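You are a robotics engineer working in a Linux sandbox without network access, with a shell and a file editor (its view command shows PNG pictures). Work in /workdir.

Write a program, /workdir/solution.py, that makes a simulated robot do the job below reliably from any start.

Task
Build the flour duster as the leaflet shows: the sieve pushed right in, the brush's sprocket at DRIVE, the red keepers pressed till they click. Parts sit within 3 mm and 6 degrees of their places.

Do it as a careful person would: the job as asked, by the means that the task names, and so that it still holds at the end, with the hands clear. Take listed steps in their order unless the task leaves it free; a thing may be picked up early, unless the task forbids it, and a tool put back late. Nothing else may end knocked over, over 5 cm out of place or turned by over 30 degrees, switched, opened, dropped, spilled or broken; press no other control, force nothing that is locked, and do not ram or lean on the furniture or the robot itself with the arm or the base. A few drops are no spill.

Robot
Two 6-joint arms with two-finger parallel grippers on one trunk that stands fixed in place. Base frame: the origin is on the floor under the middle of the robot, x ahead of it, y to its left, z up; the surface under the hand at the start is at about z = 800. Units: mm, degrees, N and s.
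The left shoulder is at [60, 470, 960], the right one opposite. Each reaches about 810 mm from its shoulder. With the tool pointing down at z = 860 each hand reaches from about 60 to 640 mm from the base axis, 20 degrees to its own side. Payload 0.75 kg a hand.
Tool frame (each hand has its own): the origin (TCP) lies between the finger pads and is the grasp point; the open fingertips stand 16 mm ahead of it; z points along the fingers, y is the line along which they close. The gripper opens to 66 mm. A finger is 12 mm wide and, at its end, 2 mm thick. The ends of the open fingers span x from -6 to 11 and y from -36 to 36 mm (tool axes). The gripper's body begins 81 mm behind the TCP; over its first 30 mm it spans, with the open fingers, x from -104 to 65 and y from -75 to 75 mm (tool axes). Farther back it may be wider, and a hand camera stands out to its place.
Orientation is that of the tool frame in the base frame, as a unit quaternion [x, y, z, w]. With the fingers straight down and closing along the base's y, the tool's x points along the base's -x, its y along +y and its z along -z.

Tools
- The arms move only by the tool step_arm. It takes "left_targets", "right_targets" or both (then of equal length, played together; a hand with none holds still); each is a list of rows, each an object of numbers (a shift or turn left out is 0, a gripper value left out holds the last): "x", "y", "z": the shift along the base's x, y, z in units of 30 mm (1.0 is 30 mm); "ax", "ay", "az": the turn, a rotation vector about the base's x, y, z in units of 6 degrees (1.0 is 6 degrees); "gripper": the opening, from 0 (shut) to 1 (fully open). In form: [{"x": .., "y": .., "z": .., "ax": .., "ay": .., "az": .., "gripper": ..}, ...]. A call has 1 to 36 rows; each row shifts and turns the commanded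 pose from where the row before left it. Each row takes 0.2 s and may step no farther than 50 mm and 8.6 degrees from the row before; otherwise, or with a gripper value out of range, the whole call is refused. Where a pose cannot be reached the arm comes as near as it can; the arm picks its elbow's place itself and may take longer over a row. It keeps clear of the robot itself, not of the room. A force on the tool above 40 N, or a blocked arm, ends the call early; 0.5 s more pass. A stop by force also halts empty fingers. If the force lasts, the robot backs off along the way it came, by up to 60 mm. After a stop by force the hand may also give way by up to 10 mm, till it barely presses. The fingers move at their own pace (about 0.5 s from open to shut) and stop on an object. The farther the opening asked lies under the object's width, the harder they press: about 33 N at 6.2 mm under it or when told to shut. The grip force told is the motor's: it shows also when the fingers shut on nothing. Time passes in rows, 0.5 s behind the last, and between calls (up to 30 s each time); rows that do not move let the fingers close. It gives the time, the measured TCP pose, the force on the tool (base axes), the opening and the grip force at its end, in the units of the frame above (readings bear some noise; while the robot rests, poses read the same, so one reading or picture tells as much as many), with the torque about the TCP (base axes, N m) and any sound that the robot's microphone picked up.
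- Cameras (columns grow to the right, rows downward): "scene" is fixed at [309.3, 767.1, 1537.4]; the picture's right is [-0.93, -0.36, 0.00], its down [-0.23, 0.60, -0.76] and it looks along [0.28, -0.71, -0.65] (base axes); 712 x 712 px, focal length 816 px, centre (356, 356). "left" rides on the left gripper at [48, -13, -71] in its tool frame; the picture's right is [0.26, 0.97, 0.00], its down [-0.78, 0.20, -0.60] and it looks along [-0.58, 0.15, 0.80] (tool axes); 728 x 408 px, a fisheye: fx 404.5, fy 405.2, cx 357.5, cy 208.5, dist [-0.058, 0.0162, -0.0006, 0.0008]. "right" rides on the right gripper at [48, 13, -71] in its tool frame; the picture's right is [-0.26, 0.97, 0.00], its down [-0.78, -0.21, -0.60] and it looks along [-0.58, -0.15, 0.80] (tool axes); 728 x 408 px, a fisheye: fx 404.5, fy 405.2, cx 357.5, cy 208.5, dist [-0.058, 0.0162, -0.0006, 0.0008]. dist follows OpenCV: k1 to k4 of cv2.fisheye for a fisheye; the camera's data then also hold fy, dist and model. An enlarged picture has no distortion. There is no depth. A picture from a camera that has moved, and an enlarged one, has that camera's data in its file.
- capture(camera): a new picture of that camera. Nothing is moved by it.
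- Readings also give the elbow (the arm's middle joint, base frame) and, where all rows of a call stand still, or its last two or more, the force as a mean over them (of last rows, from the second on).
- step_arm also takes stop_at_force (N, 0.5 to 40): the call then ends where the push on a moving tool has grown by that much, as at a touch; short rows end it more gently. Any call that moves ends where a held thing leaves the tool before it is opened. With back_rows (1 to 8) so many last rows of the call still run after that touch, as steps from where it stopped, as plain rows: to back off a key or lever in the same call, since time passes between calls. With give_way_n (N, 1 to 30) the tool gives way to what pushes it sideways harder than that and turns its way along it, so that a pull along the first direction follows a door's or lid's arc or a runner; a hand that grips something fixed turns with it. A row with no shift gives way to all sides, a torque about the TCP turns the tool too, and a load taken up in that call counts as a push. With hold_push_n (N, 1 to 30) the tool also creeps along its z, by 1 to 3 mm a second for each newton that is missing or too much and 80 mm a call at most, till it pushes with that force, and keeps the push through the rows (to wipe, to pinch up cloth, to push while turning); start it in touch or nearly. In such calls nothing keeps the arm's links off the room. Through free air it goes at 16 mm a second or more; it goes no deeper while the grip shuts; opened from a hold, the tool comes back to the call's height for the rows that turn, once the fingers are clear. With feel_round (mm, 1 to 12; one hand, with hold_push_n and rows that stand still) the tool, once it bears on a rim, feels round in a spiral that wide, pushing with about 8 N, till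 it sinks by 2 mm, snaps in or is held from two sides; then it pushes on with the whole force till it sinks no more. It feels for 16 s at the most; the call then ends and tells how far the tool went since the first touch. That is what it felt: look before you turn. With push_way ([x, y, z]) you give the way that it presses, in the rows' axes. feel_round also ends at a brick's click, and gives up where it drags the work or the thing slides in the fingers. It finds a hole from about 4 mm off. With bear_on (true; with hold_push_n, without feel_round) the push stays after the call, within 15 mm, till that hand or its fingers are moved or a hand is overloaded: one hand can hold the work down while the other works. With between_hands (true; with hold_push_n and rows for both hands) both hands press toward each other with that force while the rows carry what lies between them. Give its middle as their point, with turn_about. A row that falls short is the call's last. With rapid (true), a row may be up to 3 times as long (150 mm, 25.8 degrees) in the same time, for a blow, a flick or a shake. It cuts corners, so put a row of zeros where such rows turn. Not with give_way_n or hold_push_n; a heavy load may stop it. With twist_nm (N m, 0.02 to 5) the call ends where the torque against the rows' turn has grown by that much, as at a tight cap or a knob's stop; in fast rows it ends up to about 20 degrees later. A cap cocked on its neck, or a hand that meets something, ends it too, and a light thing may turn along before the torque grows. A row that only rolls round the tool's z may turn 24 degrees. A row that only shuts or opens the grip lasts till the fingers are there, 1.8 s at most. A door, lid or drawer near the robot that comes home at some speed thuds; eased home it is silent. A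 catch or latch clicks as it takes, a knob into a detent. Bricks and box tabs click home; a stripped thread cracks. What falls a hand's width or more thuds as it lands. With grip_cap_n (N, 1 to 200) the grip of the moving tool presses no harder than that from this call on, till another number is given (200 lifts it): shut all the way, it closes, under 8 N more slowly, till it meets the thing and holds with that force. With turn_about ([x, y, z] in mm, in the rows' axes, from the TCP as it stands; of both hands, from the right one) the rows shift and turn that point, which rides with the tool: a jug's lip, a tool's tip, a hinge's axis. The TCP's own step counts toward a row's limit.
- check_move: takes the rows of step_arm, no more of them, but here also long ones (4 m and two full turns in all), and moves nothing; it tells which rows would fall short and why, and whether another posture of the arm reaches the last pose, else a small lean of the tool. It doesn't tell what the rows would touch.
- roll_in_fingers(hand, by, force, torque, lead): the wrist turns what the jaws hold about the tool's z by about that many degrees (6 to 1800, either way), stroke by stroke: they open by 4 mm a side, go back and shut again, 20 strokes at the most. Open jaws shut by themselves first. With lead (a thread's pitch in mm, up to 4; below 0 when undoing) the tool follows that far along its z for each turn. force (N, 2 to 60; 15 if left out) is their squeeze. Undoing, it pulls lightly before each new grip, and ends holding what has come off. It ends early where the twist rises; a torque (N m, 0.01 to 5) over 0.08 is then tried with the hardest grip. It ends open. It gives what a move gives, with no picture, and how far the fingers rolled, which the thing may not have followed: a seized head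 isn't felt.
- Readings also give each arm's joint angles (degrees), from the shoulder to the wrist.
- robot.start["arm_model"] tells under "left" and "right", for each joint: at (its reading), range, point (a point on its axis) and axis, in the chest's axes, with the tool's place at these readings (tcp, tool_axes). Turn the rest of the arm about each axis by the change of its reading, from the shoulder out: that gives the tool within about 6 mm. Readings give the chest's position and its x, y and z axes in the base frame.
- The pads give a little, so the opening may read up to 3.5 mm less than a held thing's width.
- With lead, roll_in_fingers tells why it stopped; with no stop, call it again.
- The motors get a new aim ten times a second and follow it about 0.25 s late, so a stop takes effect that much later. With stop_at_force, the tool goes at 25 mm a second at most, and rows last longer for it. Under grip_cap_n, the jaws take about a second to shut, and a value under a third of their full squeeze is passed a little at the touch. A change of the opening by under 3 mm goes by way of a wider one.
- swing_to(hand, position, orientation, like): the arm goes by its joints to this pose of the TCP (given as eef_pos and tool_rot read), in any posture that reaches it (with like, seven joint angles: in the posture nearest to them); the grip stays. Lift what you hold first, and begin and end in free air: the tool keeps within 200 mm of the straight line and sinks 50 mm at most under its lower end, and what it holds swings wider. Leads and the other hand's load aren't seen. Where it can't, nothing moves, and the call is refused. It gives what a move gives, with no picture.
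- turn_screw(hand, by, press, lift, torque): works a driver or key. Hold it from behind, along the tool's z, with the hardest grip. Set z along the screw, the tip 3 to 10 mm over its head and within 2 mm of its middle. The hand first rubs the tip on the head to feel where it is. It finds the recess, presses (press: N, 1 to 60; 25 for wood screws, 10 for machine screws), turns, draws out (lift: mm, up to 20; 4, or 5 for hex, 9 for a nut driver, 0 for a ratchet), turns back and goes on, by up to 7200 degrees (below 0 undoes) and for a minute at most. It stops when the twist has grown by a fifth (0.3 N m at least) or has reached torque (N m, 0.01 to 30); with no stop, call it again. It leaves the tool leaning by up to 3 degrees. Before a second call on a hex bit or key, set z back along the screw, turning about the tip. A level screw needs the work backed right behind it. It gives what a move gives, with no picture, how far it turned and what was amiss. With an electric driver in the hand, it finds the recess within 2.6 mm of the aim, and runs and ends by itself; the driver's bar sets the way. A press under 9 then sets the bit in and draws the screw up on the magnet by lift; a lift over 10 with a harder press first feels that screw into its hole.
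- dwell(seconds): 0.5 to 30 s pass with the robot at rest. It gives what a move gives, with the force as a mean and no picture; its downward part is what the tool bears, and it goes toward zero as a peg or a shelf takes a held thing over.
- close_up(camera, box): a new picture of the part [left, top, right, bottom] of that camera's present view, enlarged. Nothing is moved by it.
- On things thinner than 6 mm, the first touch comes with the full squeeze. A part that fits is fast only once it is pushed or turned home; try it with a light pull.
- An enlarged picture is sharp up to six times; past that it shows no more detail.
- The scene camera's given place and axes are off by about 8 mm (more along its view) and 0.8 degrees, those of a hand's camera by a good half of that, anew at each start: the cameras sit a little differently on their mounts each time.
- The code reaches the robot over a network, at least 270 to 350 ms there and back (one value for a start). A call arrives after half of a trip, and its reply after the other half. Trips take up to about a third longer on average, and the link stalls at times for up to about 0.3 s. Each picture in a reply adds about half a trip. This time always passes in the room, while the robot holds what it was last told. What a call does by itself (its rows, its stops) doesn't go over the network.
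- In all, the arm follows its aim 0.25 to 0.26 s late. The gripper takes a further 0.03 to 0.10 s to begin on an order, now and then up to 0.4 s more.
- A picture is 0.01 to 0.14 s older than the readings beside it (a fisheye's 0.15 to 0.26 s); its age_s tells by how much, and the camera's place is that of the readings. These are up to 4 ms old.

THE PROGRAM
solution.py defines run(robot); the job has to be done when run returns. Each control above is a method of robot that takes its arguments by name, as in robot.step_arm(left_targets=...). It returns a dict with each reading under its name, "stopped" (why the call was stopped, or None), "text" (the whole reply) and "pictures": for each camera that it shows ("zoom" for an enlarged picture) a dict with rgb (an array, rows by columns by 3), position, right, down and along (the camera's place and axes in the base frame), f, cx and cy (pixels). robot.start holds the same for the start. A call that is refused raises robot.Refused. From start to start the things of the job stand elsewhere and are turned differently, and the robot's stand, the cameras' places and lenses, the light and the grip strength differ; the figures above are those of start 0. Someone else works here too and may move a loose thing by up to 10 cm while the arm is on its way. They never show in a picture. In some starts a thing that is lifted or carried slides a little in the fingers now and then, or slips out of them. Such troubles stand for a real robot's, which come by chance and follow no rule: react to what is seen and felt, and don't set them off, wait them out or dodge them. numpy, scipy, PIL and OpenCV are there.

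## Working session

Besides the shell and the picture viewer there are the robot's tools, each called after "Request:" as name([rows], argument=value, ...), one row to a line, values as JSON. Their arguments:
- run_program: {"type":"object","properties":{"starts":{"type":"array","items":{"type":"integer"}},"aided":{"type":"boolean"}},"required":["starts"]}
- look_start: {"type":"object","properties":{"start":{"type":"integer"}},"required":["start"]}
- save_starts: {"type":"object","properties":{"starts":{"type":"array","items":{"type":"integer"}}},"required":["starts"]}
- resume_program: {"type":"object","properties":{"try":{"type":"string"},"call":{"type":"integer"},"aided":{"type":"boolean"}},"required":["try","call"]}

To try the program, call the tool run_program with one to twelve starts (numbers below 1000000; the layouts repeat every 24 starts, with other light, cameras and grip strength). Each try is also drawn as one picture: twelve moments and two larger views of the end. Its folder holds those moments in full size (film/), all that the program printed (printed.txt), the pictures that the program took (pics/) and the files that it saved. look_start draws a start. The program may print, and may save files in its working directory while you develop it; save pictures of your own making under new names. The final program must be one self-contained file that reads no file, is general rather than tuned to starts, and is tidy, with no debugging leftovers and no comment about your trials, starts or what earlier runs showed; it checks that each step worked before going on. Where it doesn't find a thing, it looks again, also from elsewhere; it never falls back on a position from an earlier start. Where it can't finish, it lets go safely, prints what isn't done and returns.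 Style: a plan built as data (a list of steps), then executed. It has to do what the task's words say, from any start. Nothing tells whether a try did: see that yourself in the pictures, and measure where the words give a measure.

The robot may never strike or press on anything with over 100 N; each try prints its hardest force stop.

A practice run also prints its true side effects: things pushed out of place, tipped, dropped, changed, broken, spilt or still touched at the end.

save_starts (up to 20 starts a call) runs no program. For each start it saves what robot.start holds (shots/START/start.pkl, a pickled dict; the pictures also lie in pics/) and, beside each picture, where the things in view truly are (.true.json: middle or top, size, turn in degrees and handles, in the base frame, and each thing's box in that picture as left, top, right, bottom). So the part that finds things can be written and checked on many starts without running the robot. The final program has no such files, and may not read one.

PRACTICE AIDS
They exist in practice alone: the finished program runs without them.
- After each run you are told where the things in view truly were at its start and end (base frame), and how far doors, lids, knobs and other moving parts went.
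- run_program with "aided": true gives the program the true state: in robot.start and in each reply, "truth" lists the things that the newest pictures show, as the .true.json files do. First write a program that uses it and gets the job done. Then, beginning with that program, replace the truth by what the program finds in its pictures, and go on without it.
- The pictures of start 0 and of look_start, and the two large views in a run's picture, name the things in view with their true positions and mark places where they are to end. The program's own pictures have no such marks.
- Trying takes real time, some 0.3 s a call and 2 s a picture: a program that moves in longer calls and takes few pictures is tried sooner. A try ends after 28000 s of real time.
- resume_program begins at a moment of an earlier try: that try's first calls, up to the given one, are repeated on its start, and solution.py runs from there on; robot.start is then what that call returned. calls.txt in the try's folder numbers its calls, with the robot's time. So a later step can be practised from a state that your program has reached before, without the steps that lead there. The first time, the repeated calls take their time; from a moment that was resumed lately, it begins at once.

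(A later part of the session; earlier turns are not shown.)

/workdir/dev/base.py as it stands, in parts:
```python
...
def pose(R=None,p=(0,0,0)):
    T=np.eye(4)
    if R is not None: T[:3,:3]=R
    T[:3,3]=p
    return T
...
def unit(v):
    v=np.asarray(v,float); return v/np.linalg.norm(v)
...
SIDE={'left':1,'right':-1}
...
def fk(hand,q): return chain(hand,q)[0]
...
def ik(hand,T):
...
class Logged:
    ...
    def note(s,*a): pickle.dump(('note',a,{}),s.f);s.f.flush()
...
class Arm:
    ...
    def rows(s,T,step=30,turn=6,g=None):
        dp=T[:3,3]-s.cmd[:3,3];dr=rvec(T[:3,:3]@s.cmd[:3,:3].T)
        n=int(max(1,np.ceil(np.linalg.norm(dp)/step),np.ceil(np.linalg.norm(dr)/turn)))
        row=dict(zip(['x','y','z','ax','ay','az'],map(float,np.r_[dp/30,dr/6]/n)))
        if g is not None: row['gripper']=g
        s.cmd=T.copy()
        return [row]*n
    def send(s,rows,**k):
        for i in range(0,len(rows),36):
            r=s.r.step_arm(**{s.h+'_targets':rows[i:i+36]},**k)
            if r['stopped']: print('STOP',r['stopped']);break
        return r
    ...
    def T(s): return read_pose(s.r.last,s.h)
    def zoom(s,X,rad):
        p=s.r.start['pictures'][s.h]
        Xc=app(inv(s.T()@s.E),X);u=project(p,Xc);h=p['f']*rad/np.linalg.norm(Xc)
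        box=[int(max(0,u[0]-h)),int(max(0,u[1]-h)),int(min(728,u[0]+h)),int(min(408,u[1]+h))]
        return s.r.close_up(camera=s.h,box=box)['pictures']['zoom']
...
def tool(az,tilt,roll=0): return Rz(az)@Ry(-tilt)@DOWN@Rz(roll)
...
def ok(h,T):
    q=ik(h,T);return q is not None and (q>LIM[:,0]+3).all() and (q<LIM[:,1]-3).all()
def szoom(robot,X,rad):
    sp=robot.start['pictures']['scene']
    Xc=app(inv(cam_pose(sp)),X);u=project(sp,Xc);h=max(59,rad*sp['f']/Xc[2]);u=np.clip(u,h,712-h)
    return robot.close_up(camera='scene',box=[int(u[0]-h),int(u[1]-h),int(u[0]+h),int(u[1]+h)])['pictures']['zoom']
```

View /workdir/v/a.png

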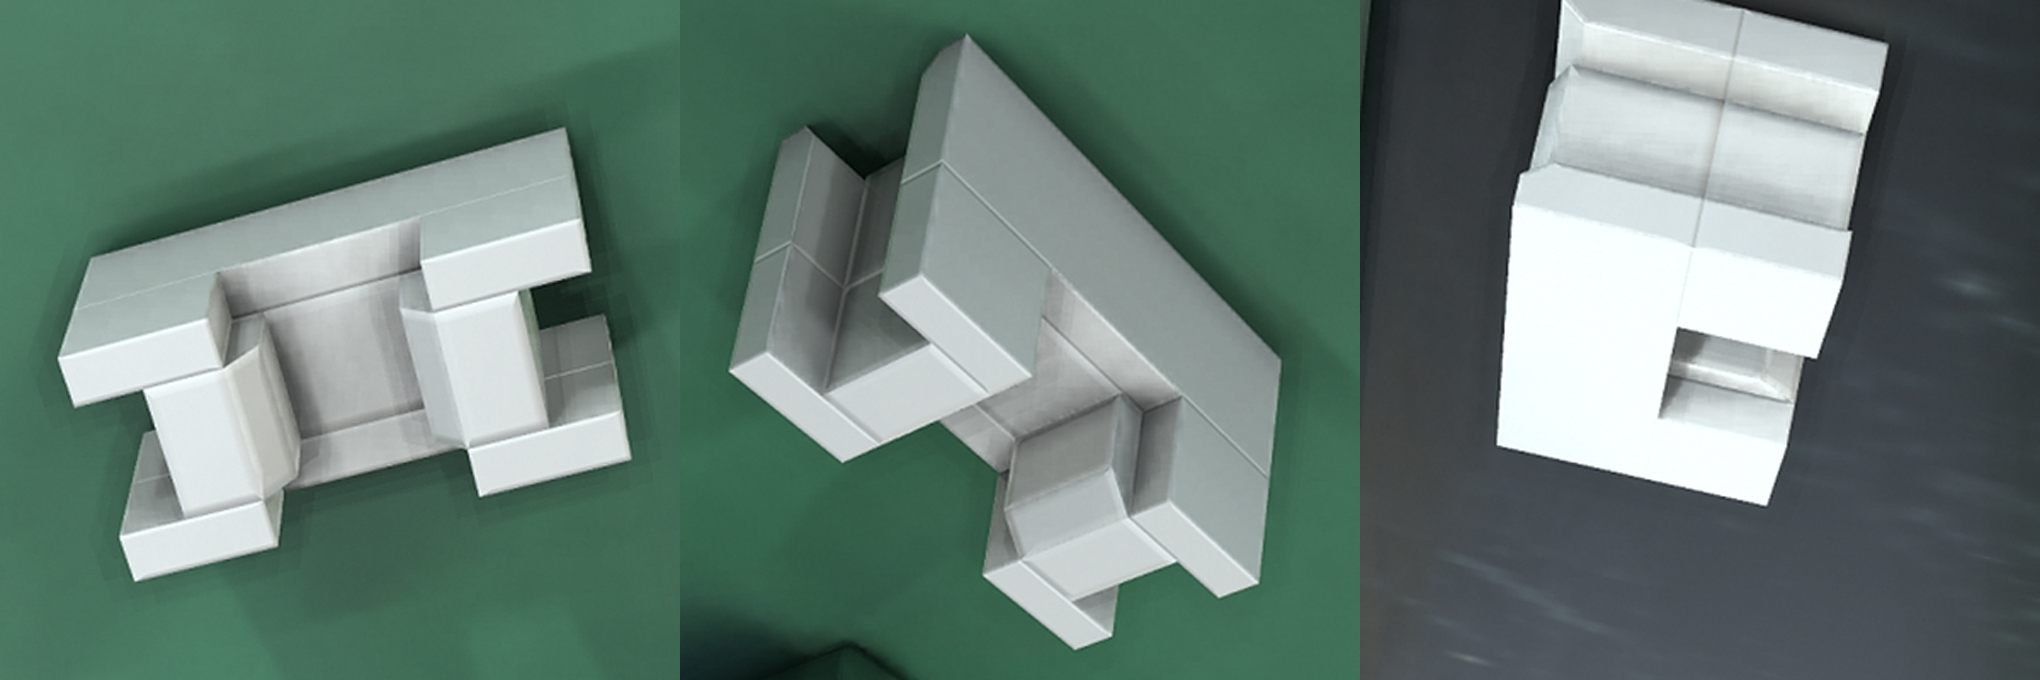

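```bash
cd /workdir
cat > solution.py <<'E'
import sys; sys.path.insert(0,'/workdir/dev')
from base import *
def run(robot):
    t0=time.time();print(time.strftime('%X'))
    robot=Logged(robot);rs=np.random.RandomState(int(robot.start['left_eef_pos'][0]*10))
    A={h:Arm(robot,h) for h in SIDE};L,R=A['left'],A['right']
    def via(a,T):
        q0,q1=ik(a.h,a.cmd),ik(a.h,T);n=int(np.abs(q1-q0).max()/4)+1;rows=[]
        for t in np.arange(1,n+1)/n:
            X=fk(a.h,q0+(q1-q0)*t)
            if t<1 and X[2,3]<925 and np.linalg.norm(X[:2,3]-T[:2,3])>40 and ok(a.h,pose(X[:3,:3],[*X[:2,3],925])): X[2,3]=925
            rows+=a.rows(X,45,8)
        a.send(rows+[{'x':0}]*3)
    def park(h): via(A[h],pose(tool(0,0),[170,200*SIDE[h],1050]))
    park('left');park('right')
    robot.note('park');T=robot.capture(camera='scene')['truth']
    for h in SIDE: robot.note('park');robot.capture(camera=h)
    parts=[t for t in T if any(t['name'].endswith(n) for n in('trough','drawer','bearing','keeper','roller','duster lid'))]
    for t in parts: robot.note('szoom',t);szoom(robot,t['centre'],max(t['size'])*.6)
    def view(h,t,dist,rad,zmin,raw=False):
        a=A[h];X=np.array(t['centre']);d=X[:2]-[60,470*SIDE[h]];az0=np.degrees(np.arctan2(d[1],d[0]))
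        for i in range(200):
            Tt=pose(tool(az0+rs.uniform(-75,75),rs.uniform(-10,35),rs.uniform(-15,15)));C=Tt@a.E;Tt[:3,3]=X-dist*unit(C[:3,2]-.25*C[:3,1])-C[:3,3]
            if ok(h,Tt) and Tt[2,3]>zmin and Tt[0,3]<700 and abs(Tt[1,3])<500 and abs(ik(h,Tt)[4])>20:
                via(a,Tt);robot.note('hzoom',h,t);a.zoom(X,rad)
                if raw: robot.note('raw',h,t);robot.capture(camera=h)
                return
    for t in parts:
        n=t['name'];h='right' if n.endswith(('roller','lid')) else 'left'
        if n.endswith('trough'):
            for h in SIDE:
                for i in range(3): view(h,t,rs.uniform(250,330),150,925,i==0)
                park(h)
        elif n.endswith(('bearing','keeper')):
            for i in range(4 if t['tilt']==90 else 1): view(h,t,180,45,870)
        else: view(h,t,260,130,905)
        if n.endswith('lid'): park('right')
    print(time.time()-t0,time.strftime('%X'))
E
```

```text
(no output)
```

Request:
run_program(starts=[5,15,22,11], aided=true)

```text
start 5: the program ran to its end; ended at 131 s after 52 calls; force stops 0; side effects: none; picture: runs/011_start5/film.png
truly, at the start (base frame, mm): flour duster trough middle [523.0, -130.0, 844.0], turned 9.0 degrees; sieve drawer middle [721.0, 310.0, 824.0], turned 91.0 degrees; shaft bearing middle [630.0, 380.0, 817.0], turned -23.0 degrees; shaft bearing middle [626.0, 52.0, 809.0], turned 102.0 degrees; brush roller middle [551.0, -383.0, 833.0], turned -89.0 degrees; duster lid middle [708.0, -438.0, 824.0], turned -116.0 degrees; bearing keeper middle [551.0, 257.0, 821.0], turned -148.0 degrees; bearing keeper middle [651.0, 123.0, 808.0], turned 29.0 degrees; tool box lid middle [570.0, 835.0, 975.0], turned to -0.0 degrees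 (shut 0.0, open 100.0); steel tool box middle [575.0, 844.0, 885.0], turned -90.0 degrees
truly, at the end (base frame, mm): flour duster trough middle [523.0, -130.0, 844.0], turned 9.0 degrees; sieve drawer middle [721.0, 310.0, 824.0], turned 91.0 degrees; shaft bearing middle [544.0, 349.0, 817.0], turned -24.0 degrees; shaft bearing middle [626.0, 52.0, 809.0], turned 102.0 degrees; brush roller middle [551.0, -383.0, 833.0], turned -89.0 degrees; duster lid middle [708.0, -438.0, 824.0], turned -116.0 degrees; bearing keeper middle [551.0, 257.0, 821.0], turned -148.0 degrees; bearing keeper middle [651.0, 123.0, 808.0], turned 29.0 degrees; green parts board middle [642.0, 270.0, 808.0], turned -88.0 degrees; dial middle [540.0, 500.0, 848.0], turned to 0.0 degrees (shut 0.0, open 355.0); kitchen timer middle [540.0, 500.0, 817.0], turned -90.0 degrees; flour duster leaflet middle [902.0, -97.0, 933.0], turned -91.0 degrees; sunflower oil bottle middle [940.0, 300.0, 936.0], turned -80.0 degrees; lid middle [940.0, 300.0, 1067.0], turned -80.0 degrees
truly, parts that move: tool box lid turns from 0 (shut) to 100 (open) degrees: -0 at the start, -0 to -0 on the way, -0 at the end; dial turns from 0 (shut) to 355 (open) degrees: 0 at the start, 0 to 0 on the way, 0 at the end
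18:42:18
210.86402463912964 18:45:49

start 15: the program ran to its end; ended at 102 s after 49 calls; force stops 0; side effects: none; picture: runs/011_start15/film.png
truly, at the start (base frame, mm): flour duster trough middle [668.0, -67.0, 844.0], turned -84.0 degrees; sieve drawer middle [711.0, 220.0, 824.0], turned -90.0 degrees; shaft bearing middle [630.0, 333.0, 817.0], turned -87.0 degrees; shaft bearing middle [556.0, -145.0, 809.0], turned 38.0 degrees; brush roller middle [511.0, -376.0, 833.0], turned -87.0 degrees; duster lid middle [601.0, -419.0, 824.0], turned 90.0 degrees; bearing keeper middle [410.0, 87.0, 813.0], turned 34.0 degrees; bearing keeper middle [482.0, 123.0, 808.0], turned -115.0 degrees; green fittings board middle [585.0, -368.0, 818.0], turned -87.0 degrees
truly, at the end (base frame, mm): flour duster trough middle [668.0, -67.0, 844.0], turned -84.0 degrees; sieve drawer middle [711.0, 220.0, 824.0], turned -90.0 degrees; shaft bearing middle [630.0, 333.0, 817.0], turned -87.0 degrees; shaft bearing middle [556.0, -145.0, 809.0], turned 38.0 degrees; brush roller middle [511.0, -376.0, 833.0], turned -87.0 degrees; duster lid middle [601.0, -419.0, 824.0], turned 90.0 degrees; bearing keeper middle [410.0, 87.0, 813.0], turned 34.0 degrees; bearing keeper middle [482.0, 123.0, 808.0], turned -115.0 degrees; green parts board middle [640.0, 220.0, 808.0], turned -90.0 degrees; dial middle [540.0, 500.0, 848.0], turned to 0.0 degrees (shut 0.0, open 355.0)
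truly, parts that move: dial turns from 0 (shut) to 355 (open) degrees: 0 at the start, 0 to 0 on the way, 0 at the end
18:42:18
172.8461616039276 18:45:11

start 22: the program ran to its end; ended at 107 s after 51 calls; force stops 0; side effects: none; picture: runs/011_start22/film.png
truly, at the start (base frame, mm): flour duster trough middle [537.0, 83.0, 844.0], turned 138.0 degrees; sieve drawer middle [791.0, 392.0, 824.0], turned 25.0 degrees; shaft bearing middle [594.0, 470.0, 817.0], turned -6.0 degrees; shaft bearing middle [635.0, 347.0, 817.0], turned -31.0 degrees; brush roller middle [564.0, -281.0, 833.0], turned -78.0 degrees; duster lid middle [722.0, -300.0, 824.0], turned -141.0 degrees; bearing keeper middle [531.0, 419.0, 808.0], turned -91.0 degrees; bearing keeper middle [560.0, 344.0, 821.0], turned -19.0 degrees
truly, at the end (base frame, mm): flour duster trough middle [537.0, 83.0, 844.0], turned 138.0 degrees; sieve drawer middle [791.0, 392.0, 824.0], turned 25.0 degrees; shaft bearing middle [594.0, 470.0, 817.0], turned -6.0 degrees; shaft bearing middle [635.0, 347.0, 817.0], turned -31.0 degrees; brush roller middle [564.0, -281.0, 833.0], turned -78.0 degrees; duster lid middle [722.0, -300.0, 824.0], turned -141.0 degrees; bearing keeper middle [531.0, 419.0, 808.0], turned -91.0 degrees; bearing keeper middle [560.0, 344.0, 821.0], turned -19.0 degrees; green parts board middle [690.0, 370.0, 808.0], turned -90.0 degrees; dial middle [590.0, 650.0, 848.0], turned to 0.0 degrees (shut 0.0, open 355.0); kitchen timer middle [590.0, 650.0, 817.0], turned -90.0 degrees
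truly, parts that move: dial turns from 0 (shut) to 355 (open) degrees: 0 at the start, 0 to 0 on the way, 0 at the end
18:42:18
179.67194175720215 18:45:17

start 11: the program ran to its end; ended at 99 s after 50 calls; force stops 0; side effects: none; picture: runs/011_start11/film.png
truly, at the start (base frame, mm): flour duster trough middle [655.0, 8.0, 844.0], turned -89.0 degrees; sieve drawer middle [700.0, 339.0, 824.0], turned -84.0 degrees; shaft bearing middle [492.0, 204.0, 808.0], turned -130.0 degrees; shaft bearing middle [529.0, 114.0, 809.0], turned 122.0 degrees; brush roller middle [533.0, -331.0, 833.0], turned -74.0 degrees; duster lid middle [632.0, -305.0, 824.0], turned -95.0 degrees; bearing keeper middle [515.0, 309.0, 821.0], turned 76.0 degrees; bearing keeper middle [561.0, 213.0, 821.0], turned -52.0 degrees; green parts board middle [630.0, 331.0, 808.0], turned -84.0 degrees
truly, at the end (base frame, mm): flour duster trough middle [655.0, 8.0, 844.0], turned -89.0 degrees; sieve drawer middle [700.0, 339.0, 824.0], turned -84.0 degrees; shaft bearing middle [492.0, 204.0, 808.0], turned -130.0 degrees; shaft bearing middle [529.0, 114.0, 809.0], turned 122.0 degrees; brush roller middle [533.0, -331.0, 833.0], turned -74.0 degrees; duster lid middle [632.0, -305.0, 824.0], turned -95.0 degrees; bearing keeper middle [515.0, 309.0, 821.0], turned 76.0 degrees; bearing keeper middle [561.0, 213.0, 821.0], turned -52.0 degrees; green parts board middle [630.0, 331.0, 808.0], turned -84.0 degrees; flour duster leaflet middle [902.0, 69.0, 933.0], turned -90.0 degrees; dial middle [540.0, 600.0, 848.0], turned to 0.0 degrees (shut 0.0, open 355.0); kitchen timer middle [540.0, 600.0, 817.0], turned -90.0 degrees; sunflower oil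 bottle middle [940.0, 400.0, 936.0], turned -80.0 degrees
truly, parts that move: dial turns from 0 (shut) to 355 (open) degrees: 0 at the start, 0 to 0 on the way, 0 at the end
18:42:18
175.04796886444092 18:45:13
```

```bash
cd /workdir
python3 - <<'E'
s=open('solution.py').read()
s=s.replace("    park('left');park('right')\n","""    for h in SIDE:
        via(A[h],pose(tool(0,62),[380,200*SIDE[h],1080]))
        for g in (0,.45,1):
            A[h].send([{'gripper':g}]+[{'x':0}]*3);robot.note('finger',h);robot.close_up(camera=h,box=[150,40,570,408])
        park(h)
""")
s=s.replace("robot.note('park');T=","robot.note('park');robot.dwell(seconds=.5);T=")
open('solution.py','w').write(s)
E
```

```text
(no output)
```

Request:
run_program(starts=[0,2,3,4,9,12,13,16,17,18,19,20], aided=true)

```text
start 0: the program ran to its end; ended at 136 s after 61 calls; force stops 0; side effects: none; picture: runs/012_start0/film.png
truly, at the start (base frame, mm): flour duster trough middle [600.0, -22.0, 844.0], turned 129.0 degrees; sieve drawer middle [743.0, 353.0, 821.0], turned -129.0 degrees; shaft bearing middle [356.0, 220.0, 809.0], turned -60.0 degrees; shaft bearing middle [493.0, 164.0, 813.0], turned 103.0 degrees; brush roller middle [521.0, -344.0, 833.0], turned -85.0 degrees; duster lid middle [636.0, -304.0, 824.0], turned -110.0 degrees; bearing keeper middle [511.0, 382.0, 821.0], turned 141.0 degrees; bearing keeper middle [428.0, 252.0, 813.0], turned -37.0 degrees; green parts board middle [640.0, 270.0, 808.0], turned -90.0 degrees
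truly, at the end (base frame, mm): flour duster trough middle [600.0, -22.0, 844.0], turned 129.0 degrees; sieve drawer middle [743.0, 353.0, 821.0], turned -129.0 degrees; shaft bearing middle [356.0, 220.0, 809.0], turned -60.0 degrees; shaft bearing middle [493.0, 164.0, 813.0], turned 103.0 degrees; brush roller middle [521.0, -344.0, 833.0], turned -85.0 degrees; duster lid middle [636.0, -304.0, 824.0], turned -110.0 degrees; bearing keeper middle [511.0, 382.0, 821.0], turned 141.0 degrees; bearing keeper middle [428.0, 252.0, 813.0], turned -37.0 degrees; green parts board middle [640.0, 270.0, 808.0], turned -90.0 degrees
truly, parts that move: dial turns from 0 (shut) to 355 (open) degrees: 0 at the start, 0 to 0 on the way, 0 at the end
18:47:17
304.4443190097809 18:52:21

start 2: the program ran to its end; ended at 146 s after 62 calls; force stops 0; side effects: none; picture: runs/012_start2/film.png
truly, at the start (base frame, mm): flour duster trough middle [531.0, 21.0, 844.0], turned -136.0 degrees; sieve drawer middle [692.0, 308.0, 824.0], turned -78.0 degrees; shaft bearing middle [588.0, 223.0, 817.0], turned 3.0 degrees; shaft bearing middle [379.0, 255.0, 809.0], turned -24.0 degrees; brush roller middle [551.0, -304.0, 833.0], turned -95.0 degrees; duster lid middle [680.0, -311.0, 824.0], turned -95.0 degrees; bearing keeper middle [534.0, 456.0, 819.0], turned 12.0 degrees; bearing keeper middle [584.0, 298.0, 821.0], turned -122.0 degrees; green fittings board middle [626.0, -306.0, 818.0], turned -95.0 degrees
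truly, at the end (base frame, mm): flour duster trough middle [531.0, 21.0, 844.0], turned -136.0 degrees; sieve drawer middle [692.0, 308.0, 824.0], turned -78.0 degrees; shaft bearing middle [588.0, 223.0, 817.0], turned 3.0 degrees; shaft bearing middle [379.0, 255.0, 809.0], turned -24.0 degrees; brush roller middle [551.0, -304.0, 833.0], turned -95.0 degrees; duster lid middle [680.0, -311.0, 824.0], turned -95.0 degrees; bearing keeper middle [534.0, 456.0, 819.0], turned 12.0 degrees; bearing keeper middle [584.0, 298.0, 821.0], turned -122.0 degrees; green parts board middle [640.0, 320.0, 808.0], turned -90.0 degrees; dial middle [540.0, 600.0, 848.0], turned to 0.0 degrees (shut 0.0, open 355.0); kitchen timer middle [540.0, 600.0, 817.0], turned -90.0 degrees; sunflower oil bottle middle [940.0, 400.0, 936.0], turned -80.0 degrees; lid middle [940.0, 400.0, 1067.0], turned -80.0 degrees; bread bags box middle [760.0, 670.0, 920.0], turned -94.0 degrees; flour duster leaflet middle [895.0, 4.0, 933.0], turned -91.0 degrees
truly, parts that move: dial turns from 0 (shut) to 355 (open) degrees: 0 at the start, 0 to 0 on the way, 0 at the end
18:48:10
285.751590013504 18:52:55

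start 3: the program ran to its end; ended at 127 s after 59 calls; force stops 0; side effects: none; picture: runs/012_start3/film.png
truly, at the start (base frame, mm): flour duster trough middle [618.0, 59.0, 844.0], turned 11.0 degrees; sieve drawer middle [703.0, 358.0, 824.0], turned -87.0 degrees; shaft bearing middle [492.0, 250.0, 814.0], turned -52.0 degrees; shaft bearing middle [555.0, 244.0, 817.0], turned -125.0 degrees; brush roller middle [551.0, -259.0, 833.0], turned -91.0 degrees; duster lid middle [677.0, -195.0, 824.0], turned 62.0 degrees; bearing keeper middle [377.0, 341.0, 813.0], turned -11.0 degrees; bearing keeper middle [489.0, 348.0, 819.0], turned -78.0 degrees; green parts board middle [632.0, 354.0, 808.0], turned -87.0 degrees
truly, at the end (base frame, mm): flour duster trough middle [618.0, 59.0, 844.0], turned 11.0 degrees; sieve drawer middle [703.0, 358.0, 824.0], turned -87.0 degrees; shaft bearing middle [492.0, 250.0, 814.0], turned -52.0 degrees; shaft bearing middle [555.0, 244.0, 817.0], turned -125.0 degrees; brush roller middle [551.0, -259.0, 833.0], turned -91.0 degrees; duster lid middle [677.0, -195.0, 824.0], turned 62.0 degrees; bearing keeper middle [377.0, 341.0, 813.0], turned -11.0 degrees; bearing keeper middle [489.0, 348.0, 819.0], turned -78.0 degrees; green parts board middle [632.0, 354.0, 808.0], turned -87.0 degrees; dial middle [540.0, 600.0, 848.0], turned to 0.0 degrees (shut 0.0, open 355.0); kitchen timer middle [540.0, 600.0, 817.0], turned -90.0 degrees; bread bags box middle [760.0, 670.0, 920.0], turned -94.0 degrees
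truly, parts that move: dial turns from 0 (shut) to 355 (open) degrees: 0 at the start, 0 to 0 on the way, 0 at the end
18:49:17
241.15163326263428 18:53:18

start 4: the program ran to its end; ended at 149 s after 63 calls; force stops 0; side effects: none; picture: runs/012_start4/film.png
truly, at the start (base frame, mm): flour duster trough middle [655.0, -67.0, 844.0], turned -104.0 degrees; sieve drawer middle [742.0, 265.0, 824.0], turned -90.0 degrees; shaft bearing middle [502.0, 199.0, 816.0], turned -65.0 degrees; brush roller middle [511.0, -418.0, 833.0], turned -82.0 degrees; duster lid middle [507.0, -138.0, 816.0], turned -87.0 degrees; bearing keeper middle [428.0, 134.0, 813.0], turned -180.0 degrees; bearing keeper middle [575.0, 161.0, 821.0], turned -171.0 degrees; tool box lid middle [570.0, 835.0, 975.0], turned to -0.0 degrees (shut 0.0, open 100.0); steel tool box middle [575.0, 844.0, 885.0], turned -90.0 degrees; dial middle [540.0, 500.0, 848.0], turned to 0.0 degrees (shut 0.0, open 355.0); kitchen timer middle [540.0, 500.0, 817.0], turned -90.0 degrees
truly, at the end (base frame, mm): flour duster trough middle [655.0, -67.0, 844.0], turned -104.0 degrees; sieve drawer middle [742.0, 265.0, 824.0], turned -90.0 degrees; shaft bearing middle [567.0, 353.0, 816.0], turned -171.0 degrees; shaft bearing middle [502.0, 199.0, 816.0], turned -65.0 degrees; brush roller middle [511.0, -418.0, 833.0], turned -82.0 degrees; duster lid middle [507.0, -138.0, 816.0], turned -87.0 degrees; bearing keeper middle [428.0, 134.0, 813.0], turned -180.0 degrees; bearing keeper middle [575.0, 161.0, 821.0], turned -171.0 degrees; green parts board middle [640.0, 220.0, 808.0], turned -90.0 degrees; dial middle [540.0, 500.0, 848.0], turned to 0.0 degrees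 (shut 0.0, open 355.0); kitchen timer middle [540.0, 500.0, 817.0], turned -90.0 degrees; flour duster leaflet middle [896.0, -84.0, 933.0], turned -93.0 degrees; sunflower oil bottle middle [940.0, 300.0, 936.0], turned -80.0 degrees
truly, parts that move: tool box lid turns from 0 (shut) to 100 (open) degrees: -0 at the start, -0 to -0 on the way, -0 at the end; dial turns from 0 (shut) to 355 (open) degrees: 0 at the start, 0 to 0 on the way, 0 at the end
18:48:21
278.4084982872009 18:52:59

start 9: the program ran to its end; ended at 119 s after 59 calls; force stops 0; side effects: none; picture: runs/012_start9/film.png
truly, at the start (base frame, mm): flour duster trough middle [618.0, 75.0, 844.0], turned -78.0 degrees; sieve drawer middle [736.0, 466.0, 820.0], turned 121.0 degrees; shaft bearing middle [581.0, 353.0, 817.0], turned 39.0 degrees; shaft bearing middle [458.0, 184.0, 809.0], turned -180.0 degrees; brush roller middle [568.0, -225.0, 833.0], turned -89.0 degrees; duster lid middle [352.0, -134.0, 816.0], turned -77.0 degrees; bearing keeper middle [358.0, 411.0, 813.0], turned -164.0 degrees; bearing keeper middle [610.0, 410.0, 821.0], turned -24.0 degrees
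truly, at the end (base frame, mm): flour duster trough middle [618.0, 75.0, 844.0], turned -78.0 degrees; sieve drawer middle [736.0, 466.0, 820.0], turned 121.0 degrees; shaft bearing middle [581.0, 353.0, 817.0], turned 39.0 degrees; shaft bearing middle [458.0, 184.0, 809.0], turned -180.0 degrees; brush roller middle [568.0, -225.0, 833.0], turned -89.0 degrees; duster lid middle [352.0, -134.0, 816.0], turned -77.0 degrees; bearing keeper middle [358.0, 411.0, 813.0], turned -164.0 degrees; bearing keeper middle [610.0, 410.0, 821.0], turned -24.0 degrees; green parts board middle [640.0, 370.0, 808.0], turned -90.0 degrees; dial middle [540.0, 650.0, 848.0], turned to 0.0 degrees (shut 0.0, open 355.0); kitchen timer middle [540.0, 650.0, 817.0], turned -90.0 degrees; bread bags box middle [760.0, 720.0, 920.0], turned -94.0 degrees; sunflower oil bottle middle [940.0, 450.0, 936.0], turned -80.0 degrees; lid middle [940.0, 450.0, 1067.0], turned -80.0 degrees; flour duster leaflet middle [896.0, 134.0, 933.0], turned -91.0 degrees
truly, parts that move: dial turns from 0 (shut) to 355 (open) degrees: 0 at the start, 0 to 0 on the way, 0 at the end
18:49:19
232.23687386512756 18:53:11

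start 12: the program ran to its end; ended at 125 s after 60 calls; force stops 0; side effects: none; picture: runs/012_start12/film.png
truly, at the start (base frame, mm): flour duster trough middle [653.0, 58.0, 844.0], turned -2.0 degrees; sieve drawer middle [687.0, 201.0, 815.0], turned 177.0 degrees; shaft bearing middle [587.0, 335.0, 817.0], turned 166.0 degrees; shaft bearing middle [629.0, 415.0, 817.0], turned -128.0 degrees; brush roller middle [531.0, -283.0, 833.0], turned -100.0 degrees; duster lid middle [660.0, -301.0, 824.0], turned -100.0 degrees; bearing keeper middle [605.0, 377.0, 821.0], turned -95.0 degrees; bearing keeper middle [460.0, 158.0, 813.0], turned 30.0 degrees; green parts board middle [640.0, 320.0, 808.0], turned -90.0 degrees; dial middle [540.0, 600.0, 848.0], turned to 0.0 degrees (shut 0.0, open 355.0); kitchen timer middle [540.0, 600.0, 817.0], turned -90.0 degrees
truly, at the end (base frame, mm): flour duster trough middle [653.0, 58.0, 844.0], turned -2.0 degrees; sieve drawer middle [687.0, 201.0, 815.0], turned 177.0 degrees; shaft bearing middle [587.0, 335.0, 817.0], turned 166.0 degrees; shaft bearing middle [629.0, 415.0, 817.0], turned -128.0 degrees; brush roller middle [531.0, -283.0, 833.0], turned -100.0 degrees; duster lid middle [660.0, -301.0, 824.0], turned -100.0 degrees; bearing keeper middle [605.0, 377.0, 821.0], turned -95.0 degrees; bearing keeper middle [460.0, 158.0, 813.0], turned 30.0 degrees; green parts board middle [640.0, 320.0, 808.0], turned -90.0 degrees
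truly, parts that move: dial turns from 0 (shut) to 355 (open) degrees: 0 at the start, 0 to 0 on the way, 0 at the end
18:49:19
237.54505896568298 18:53:17

start 13: the program ran to its end; ended at 128 s after 60 calls; force stops 0; side effects: none; picture: runs/012_start13/film.png
truly, at the start (base frame, mm): flour duster trough middle [666.0, 27.0, 844.0], turned -81.0 degrees; sieve drawer middle [708.0, 380.0, 824.0], turned 96.0 degrees; shaft bearing middle [484.0, 145.0, 809.0], turned -90.0 degrees; shaft bearing middle [486.0, 76.0, 809.0], turned 60.0 degrees; brush roller middle [536.0, -263.0, 833.0], turned -89.0 degrees; duster lid middle [663.0, -313.0, 824.0], turned -83.0 degrees; bearing keeper middle [449.0, 418.0, 813.0], turned -151.0 degrees; bearing keeper middle [540.0, 300.0, 821.0], turned -33.0 degrees; green parts board middle [640.0, 320.0, 808.0], turned -90.0 degrees
truly, at the end (base frame, mm): flour duster trough middle [666.0, 27.0, 844.0], turned -81.0 degrees; sieve drawer middle [708.0, 380.0, 824.0], turned 96.0 degrees; shaft bearing middle [484.0, 145.0, 809.0], turned -90.0 degrees; shaft bearing middle [486.0, 76.0, 809.0], turned 60.0 degrees; brush roller middle [536.0, -263.0, 833.0], turned -89.0 degrees; duster lid middle [663.0, -313.0, 824.0], turned -83.0 degrees; bearing keeper middle [482.0, 342.0, 813.0], turned -147.0 degrees; bearing keeper middle [540.0, 300.0, 821.0], turned -33.0 degrees; green parts board middle [640.0, 320.0, 808.0], turned -90.0 degrees; dial middle [540.0, 600.0, 848.0], turned to 0.0 degrees (shut 0.0, open 355.0); kitchen timer middle [540.0, 600.0, 817.0], turned -90.0 degrees; bread bags box middle [760.0, 670.0, 920.0], turned -94.0 degrees; sunflower oil bottle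 middle [940.0, 400.0, 936.0], turned -80.0 degrees
truly, parts that move: dial turns from 0 (shut) to 355 (open) degrees: 0 at the start, 0 to 0 on the way, 0 at the end
18:49:12
242.57525038719177 18:53:15

start 16: the program ran to its end; ended at 129 s after 59 calls; force stops 0; side effects: none; picture: runs/012_start16/film.png
truly, at the start (base frame, mm): flour duster trough middle [684.0, 75.0, 844.0], turned 156.0 degrees; sieve drawer middle [543.0, 498.0, 814.0], turned -172.0 degrees; shaft bearing middle [499.0, 98.0, 809.0], turned 20.0 degrees; shaft bearing middle [585.0, 213.0, 809.0], turned 25.0 degrees; brush roller middle [571.0, -262.0, 833.0], turned -82.0 degrees; duster lid middle [742.0, -301.0, 824.0], turned -96.0 degrees; bearing keeper middle [634.0, 386.0, 821.0], turned 99.0 degrees; bearing keeper middle [502.0, 181.0, 813.0], turned -115.0 degrees; green parts board middle [690.0, 379.0, 808.0], turned -91.0 degrees
truly, at the end (base frame, mm): flour duster trough middle [684.0, 75.0, 844.0], turned 156.0 degrees; sieve drawer middle [543.0, 498.0, 814.0], turned -172.0 degrees; shaft bearing middle [499.0, 98.0, 809.0], turned 20.0 degrees; shaft bearing middle [585.0, 213.0, 809.0], turned 25.0 degrees; brush roller middle [571.0, -262.0, 833.0], turned -82.0 degrees; duster lid middle [742.0, -301.0, 824.0], turned -96.0 degrees; bearing keeper middle [634.0, 386.0, 821.0], turned 99.0 degrees; bearing keeper middle [502.0, 181.0, 813.0], turned -115.0 degrees; green parts board middle [690.0, 379.0, 808.0], turned -91.0 degrees
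truly, parts that move: dial turns from 0 (shut) to 355 (open) degrees: 0 at the start, 0 to 0 on the way, 0 at the end
18:47:17
291.0535283088684 18:52:08

start 17: the program ran to its end; ended at 133 s after 60 calls; force stops 0; side effects: none; picture: runs/012_start17/film.png
truly, at the start (base frame, mm): flour duster trough middle [571.0, -53.0, 844.0], turned 157.0 degrees; sieve drawer middle [635.0, 381.0, 815.0], turned 81.0 degrees; shaft bearing middle [514.0, 251.0, 817.0], turned 112.0 degrees; shaft bearing middle [589.0, 92.0, 809.0], turned -59.0 degrees; brush roller middle [561.0, -346.0, 833.0], turned -89.0 degrees; duster lid middle [666.0, -438.0, 824.0], turned -91.0 degrees; bearing keeper middle [445.0, 373.0, 813.0], turned -10.0 degrees; bearing keeper middle [527.0, 296.0, 821.0], turned -32.0 degrees
truly, at the end (base frame, mm): flour duster trough middle [571.0, -53.0, 844.0], turned 157.0 degrees; sieve drawer middle [635.0, 381.0, 815.0], turned 81.0 degrees; shaft bearing middle [514.0, 251.0, 817.0], turned 112.0 degrees; shaft bearing middle [589.0, 92.0, 809.0], turned -59.0 degrees; brush roller middle [561.0, -346.0, 833.0], turned -89.0 degrees; duster lid middle [666.0, -438.0, 824.0], turned -91.0 degrees; bearing keeper middle [445.0, 373.0, 813.0], turned -10.0 degrees; bearing keeper middle [527.0, 296.0, 821.0], turned -32.0 degrees; green parts board middle [640.0, 270.0, 808.0], turned -90.0 degrees; dial middle [540.0, 550.0, 848.0], turned to 0.0 degrees (shut 0.0, open 355.0); kitchen timer middle [540.0, 550.0, 817.0], turned -90.0 degrees; bread bags box middle [760.0, 620.0, 920.0], turned -94.0 degrees
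truly, parts that move: dial turns from 0 (shut) to 355 (open) degrees: 0 at the start, 0 to 0 on the way, 0 at the end
18:48:09
266.5097301006317 18:52:35

start 18: the program ran to its end; ended at 147 s after 63 calls; force stops 0; side effects: none; picture: runs/012_start18/film.png
truly, at the start (base frame, mm): flour duster trough middle [628.0, 24.0, 844.0], turned -97.0 degrees; sieve drawer middle [669.0, 295.0, 824.0], turned 77.0 degrees; shaft bearing middle [535.0, 415.0, 817.0], turned -103.0 degrees; shaft bearing middle [461.0, 61.0, 809.0], turned -15.0 degrees; brush roller middle [537.0, -267.0, 833.0], turned -96.0 degrees; duster lid middle [459.0, -248.0, 821.0], turned 86.0 degrees; bearing keeper middle [431.0, 300.0, 813.0], turned -84.0 degrees; bearing keeper middle [461.0, 220.0, 813.0], turned 6.0 degrees; green fittings board middle [611.0, -272.0, 818.0], turned -96.0 degrees
truly, at the end (base frame, mm): flour duster trough middle [628.0, 24.0, 844.0], turned -97.0 degrees; sieve drawer middle [669.0, 295.0, 824.0], turned 77.0 degrees; shaft bearing middle [535.0, 415.0, 817.0], turned -103.0 degrees; shaft bearing middle [461.0, 61.0, 809.0], turned -15.0 degrees; brush roller middle [537.0, -267.0, 833.0], turned -96.0 degrees; duster lid middle [459.0, -248.0, 821.0], turned 86.0 degrees; bearing keeper middle [431.0, 300.0, 813.0], turned -84.0 degrees; bearing keeper middle [461.0, 220.0, 813.0], turned 6.0 degrees; green parts board middle [635.0, 330.0, 808.0], turned -93.0 degrees; dial middle [540.0, 600.0, 848.0], turned to 0.0 degrees (shut 0.0, open 355.0); kitchen timer middle [540.0, 600.0, 817.0], turned -90.0 degrees
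truly, parts that move: dial turns from 0 (shut) to 355 (open) degrees: 0 at the start, 0 to 0 on the way, 0 at the end
18:48:19
274.5072102546692 18:52:53

start 19: the program ran to its end; ended at 135 s after 65 calls; force stops 0; side effects: none; picture: runs/012_start19/film.png
truly, at the start (base frame, mm): flour duster trough middle [470.0, -84.0, 844.0], turned 163.0 degrees; sieve drawer middle [697.0, 144.0, 822.0], turned -92.0 degrees; shaft bearing middle [351.0, 298.0, 809.0], turned -112.0 degrees; shaft bearing middle [488.0, 249.0, 808.0], turned 2.0 degrees; brush roller middle [528.0, -354.0, 833.0], turned -100.0 degrees; duster lid middle [696.0, -461.0, 824.0], turned -81.0 degrees; bearing keeper middle [411.0, 236.0, 813.0], turned -123.0 degrees; bearing keeper middle [390.0, 53.0, 813.0], turned -55.0 degrees; green parts board middle [640.0, 220.0, 808.0], turned -90.0 degrees; dial middle [540.0, 500.0, 848.0], turned to 0.0 degrees (shut 0.0, open 355.0); kitchen timer middle [540.0, 500.0, 817.0], turned -90.0 degrees; green fittings board middle [602.0, -363.0, 818.0], turned -100.0 degrees
truly, at the end (base frame, mm): flour duster trough middle [470.0, -84.0, 844.0], turned 163.0 degrees; sieve drawer middle [697.0, 144.0, 822.0], turned -92.0 degrees; shaft bearing middle [351.0, 298.0, 809.0], turned -112.0 degrees; shaft bearing middle [488.0, 249.0, 808.0], turned 2.0 degrees; brush roller middle [528.0, -354.0, 833.0], turned -100.0 degrees; duster lid middle [696.0, -461.0, 824.0], turned -81.0 degrees; bearing keeper middle [411.0, 236.0, 813.0], turned -123.0 degrees; bearing keeper middle [390.0, 53.0, 813.0], turned -55.0 degrees; green parts board middle [640.0, 220.0, 808.0], turned -90.0 degrees
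truly, parts that move: dial turns from 0 (shut) to 355 (open) degrees: 0 at the start, 0 to 0 on the way, 0 at the end
18:47:17
310.75046157836914 18:52:27

start 20: the program ran to its end; ended at 142 s after 63 calls; force stops 0; side effects: none; picture: runs/012_start20/film.png
truly, at the start (base frame, mm): flour duster trough middle [575.0, 13.0, 844.0], turned 10.0 degrees; sieve drawer middle [711.0, 320.0, 824.0], turned -90.0 degrees; shaft bearing middle [576.0, 337.0, 817.0], turned 116.0 degrees; shaft bearing middle [501.0, 157.0, 809.0], turned 49.0 degrees; brush roller middle [531.0, -265.0, 833.0], turned -81.0 degrees; duster lid middle [660.0, -328.0, 824.0], turned 69.0 degrees; bearing keeper middle [548.0, 481.0, 813.0], turned 93.0 degrees; bearing keeper middle [553.0, 408.0, 821.0], turned 44.0 degrees; green parts board middle [640.0, 320.0, 808.0], turned -90.0 degrees; green fittings board middle [604.0, -250.0, 818.0], turned -81.0 degrees; dial middle [540.0, 600.0, 848.0], turned to 0.0 degrees (shut 0.0, open 355.0); kitchen timer middle [540.0, 600.0, 817.0], turned -90.0 degrees
truly, at the end (base frame, mm): flour duster trough middle [575.0, 13.0, 844.0], turned 10.0 degrees; sieve drawer middle [711.0, 320.0, 824.0], turned -90.0 degrees; shaft bearing middle [576.0, 337.0, 817.0], turned 116.0 degrees; shaft bearing middle [501.0, 157.0, 809.0], turned 49.0 degrees; brush roller middle [531.0, -265.0, 833.0], turned -81.0 degrees; duster lid middle [660.0, -328.0, 824.0], turned 69.0 degrees; bearing keeper middle [548.0, 481.0, 813.0], turned 93.0 degrees; bearing keeper middle [553.0, 408.0, 821.0], turned 44.0 degrees; dial middle [540.0, 600.0, 848.0], turned to 0.0 degrees (shut 0.0, open 355.0); kitchen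 timer middle [540.0, 600.0, 817.0], turned -90.0 degrees; green parts board middle [640.0, 320.0, 808.0], turned -90.0 degrees; bread bags box middle [760.0, 670.0, 920.0], turned -94.0 degrees; sunflower oil bottle middle [940.0, 400.0, 936.0], turned -80.0 degrees; lid middle [940.0, 400.0, 1067.0], turned -80.0 degrees
truly, parts that move: dial turns from 0 (shut) to 355 (open) degrees: 0 at the start, 0 to 0 on the way, 0 at the end
18:47:15
306.2325704097748 18:52:21
```

```bash
cd /workdir; ls; ls runs dev; wc -l dev/*.py
```

```text
dev
mont.py
ov.py
pics
runs
shots
solution.py
start0
v
dev:
__pycache__
base.py
cad.py
parts.py
t1.py
t2.py
t3.py
t4.py
tviews.pkl

runs:
003_start1
004_start0
004_start2
004_start4
004_start5
005_start10
006_start10
007_start10
008_start21
009_start21
010_start21
011_start11
011_start15
011_start22
011_start5
012_start0
012_start12
012_start13
012_start16
012_start17
012_start18
012_start19
012_start2
012_start20
012_start3
012_start4
012_start9
  109 dev/base.py
  122 dev/cad.py
    9 dev/parts.py
    9 dev/t1.py
   26 dev/t2.py
   12 dev/t3.py
   14 dev/t4.py
  301 total
```

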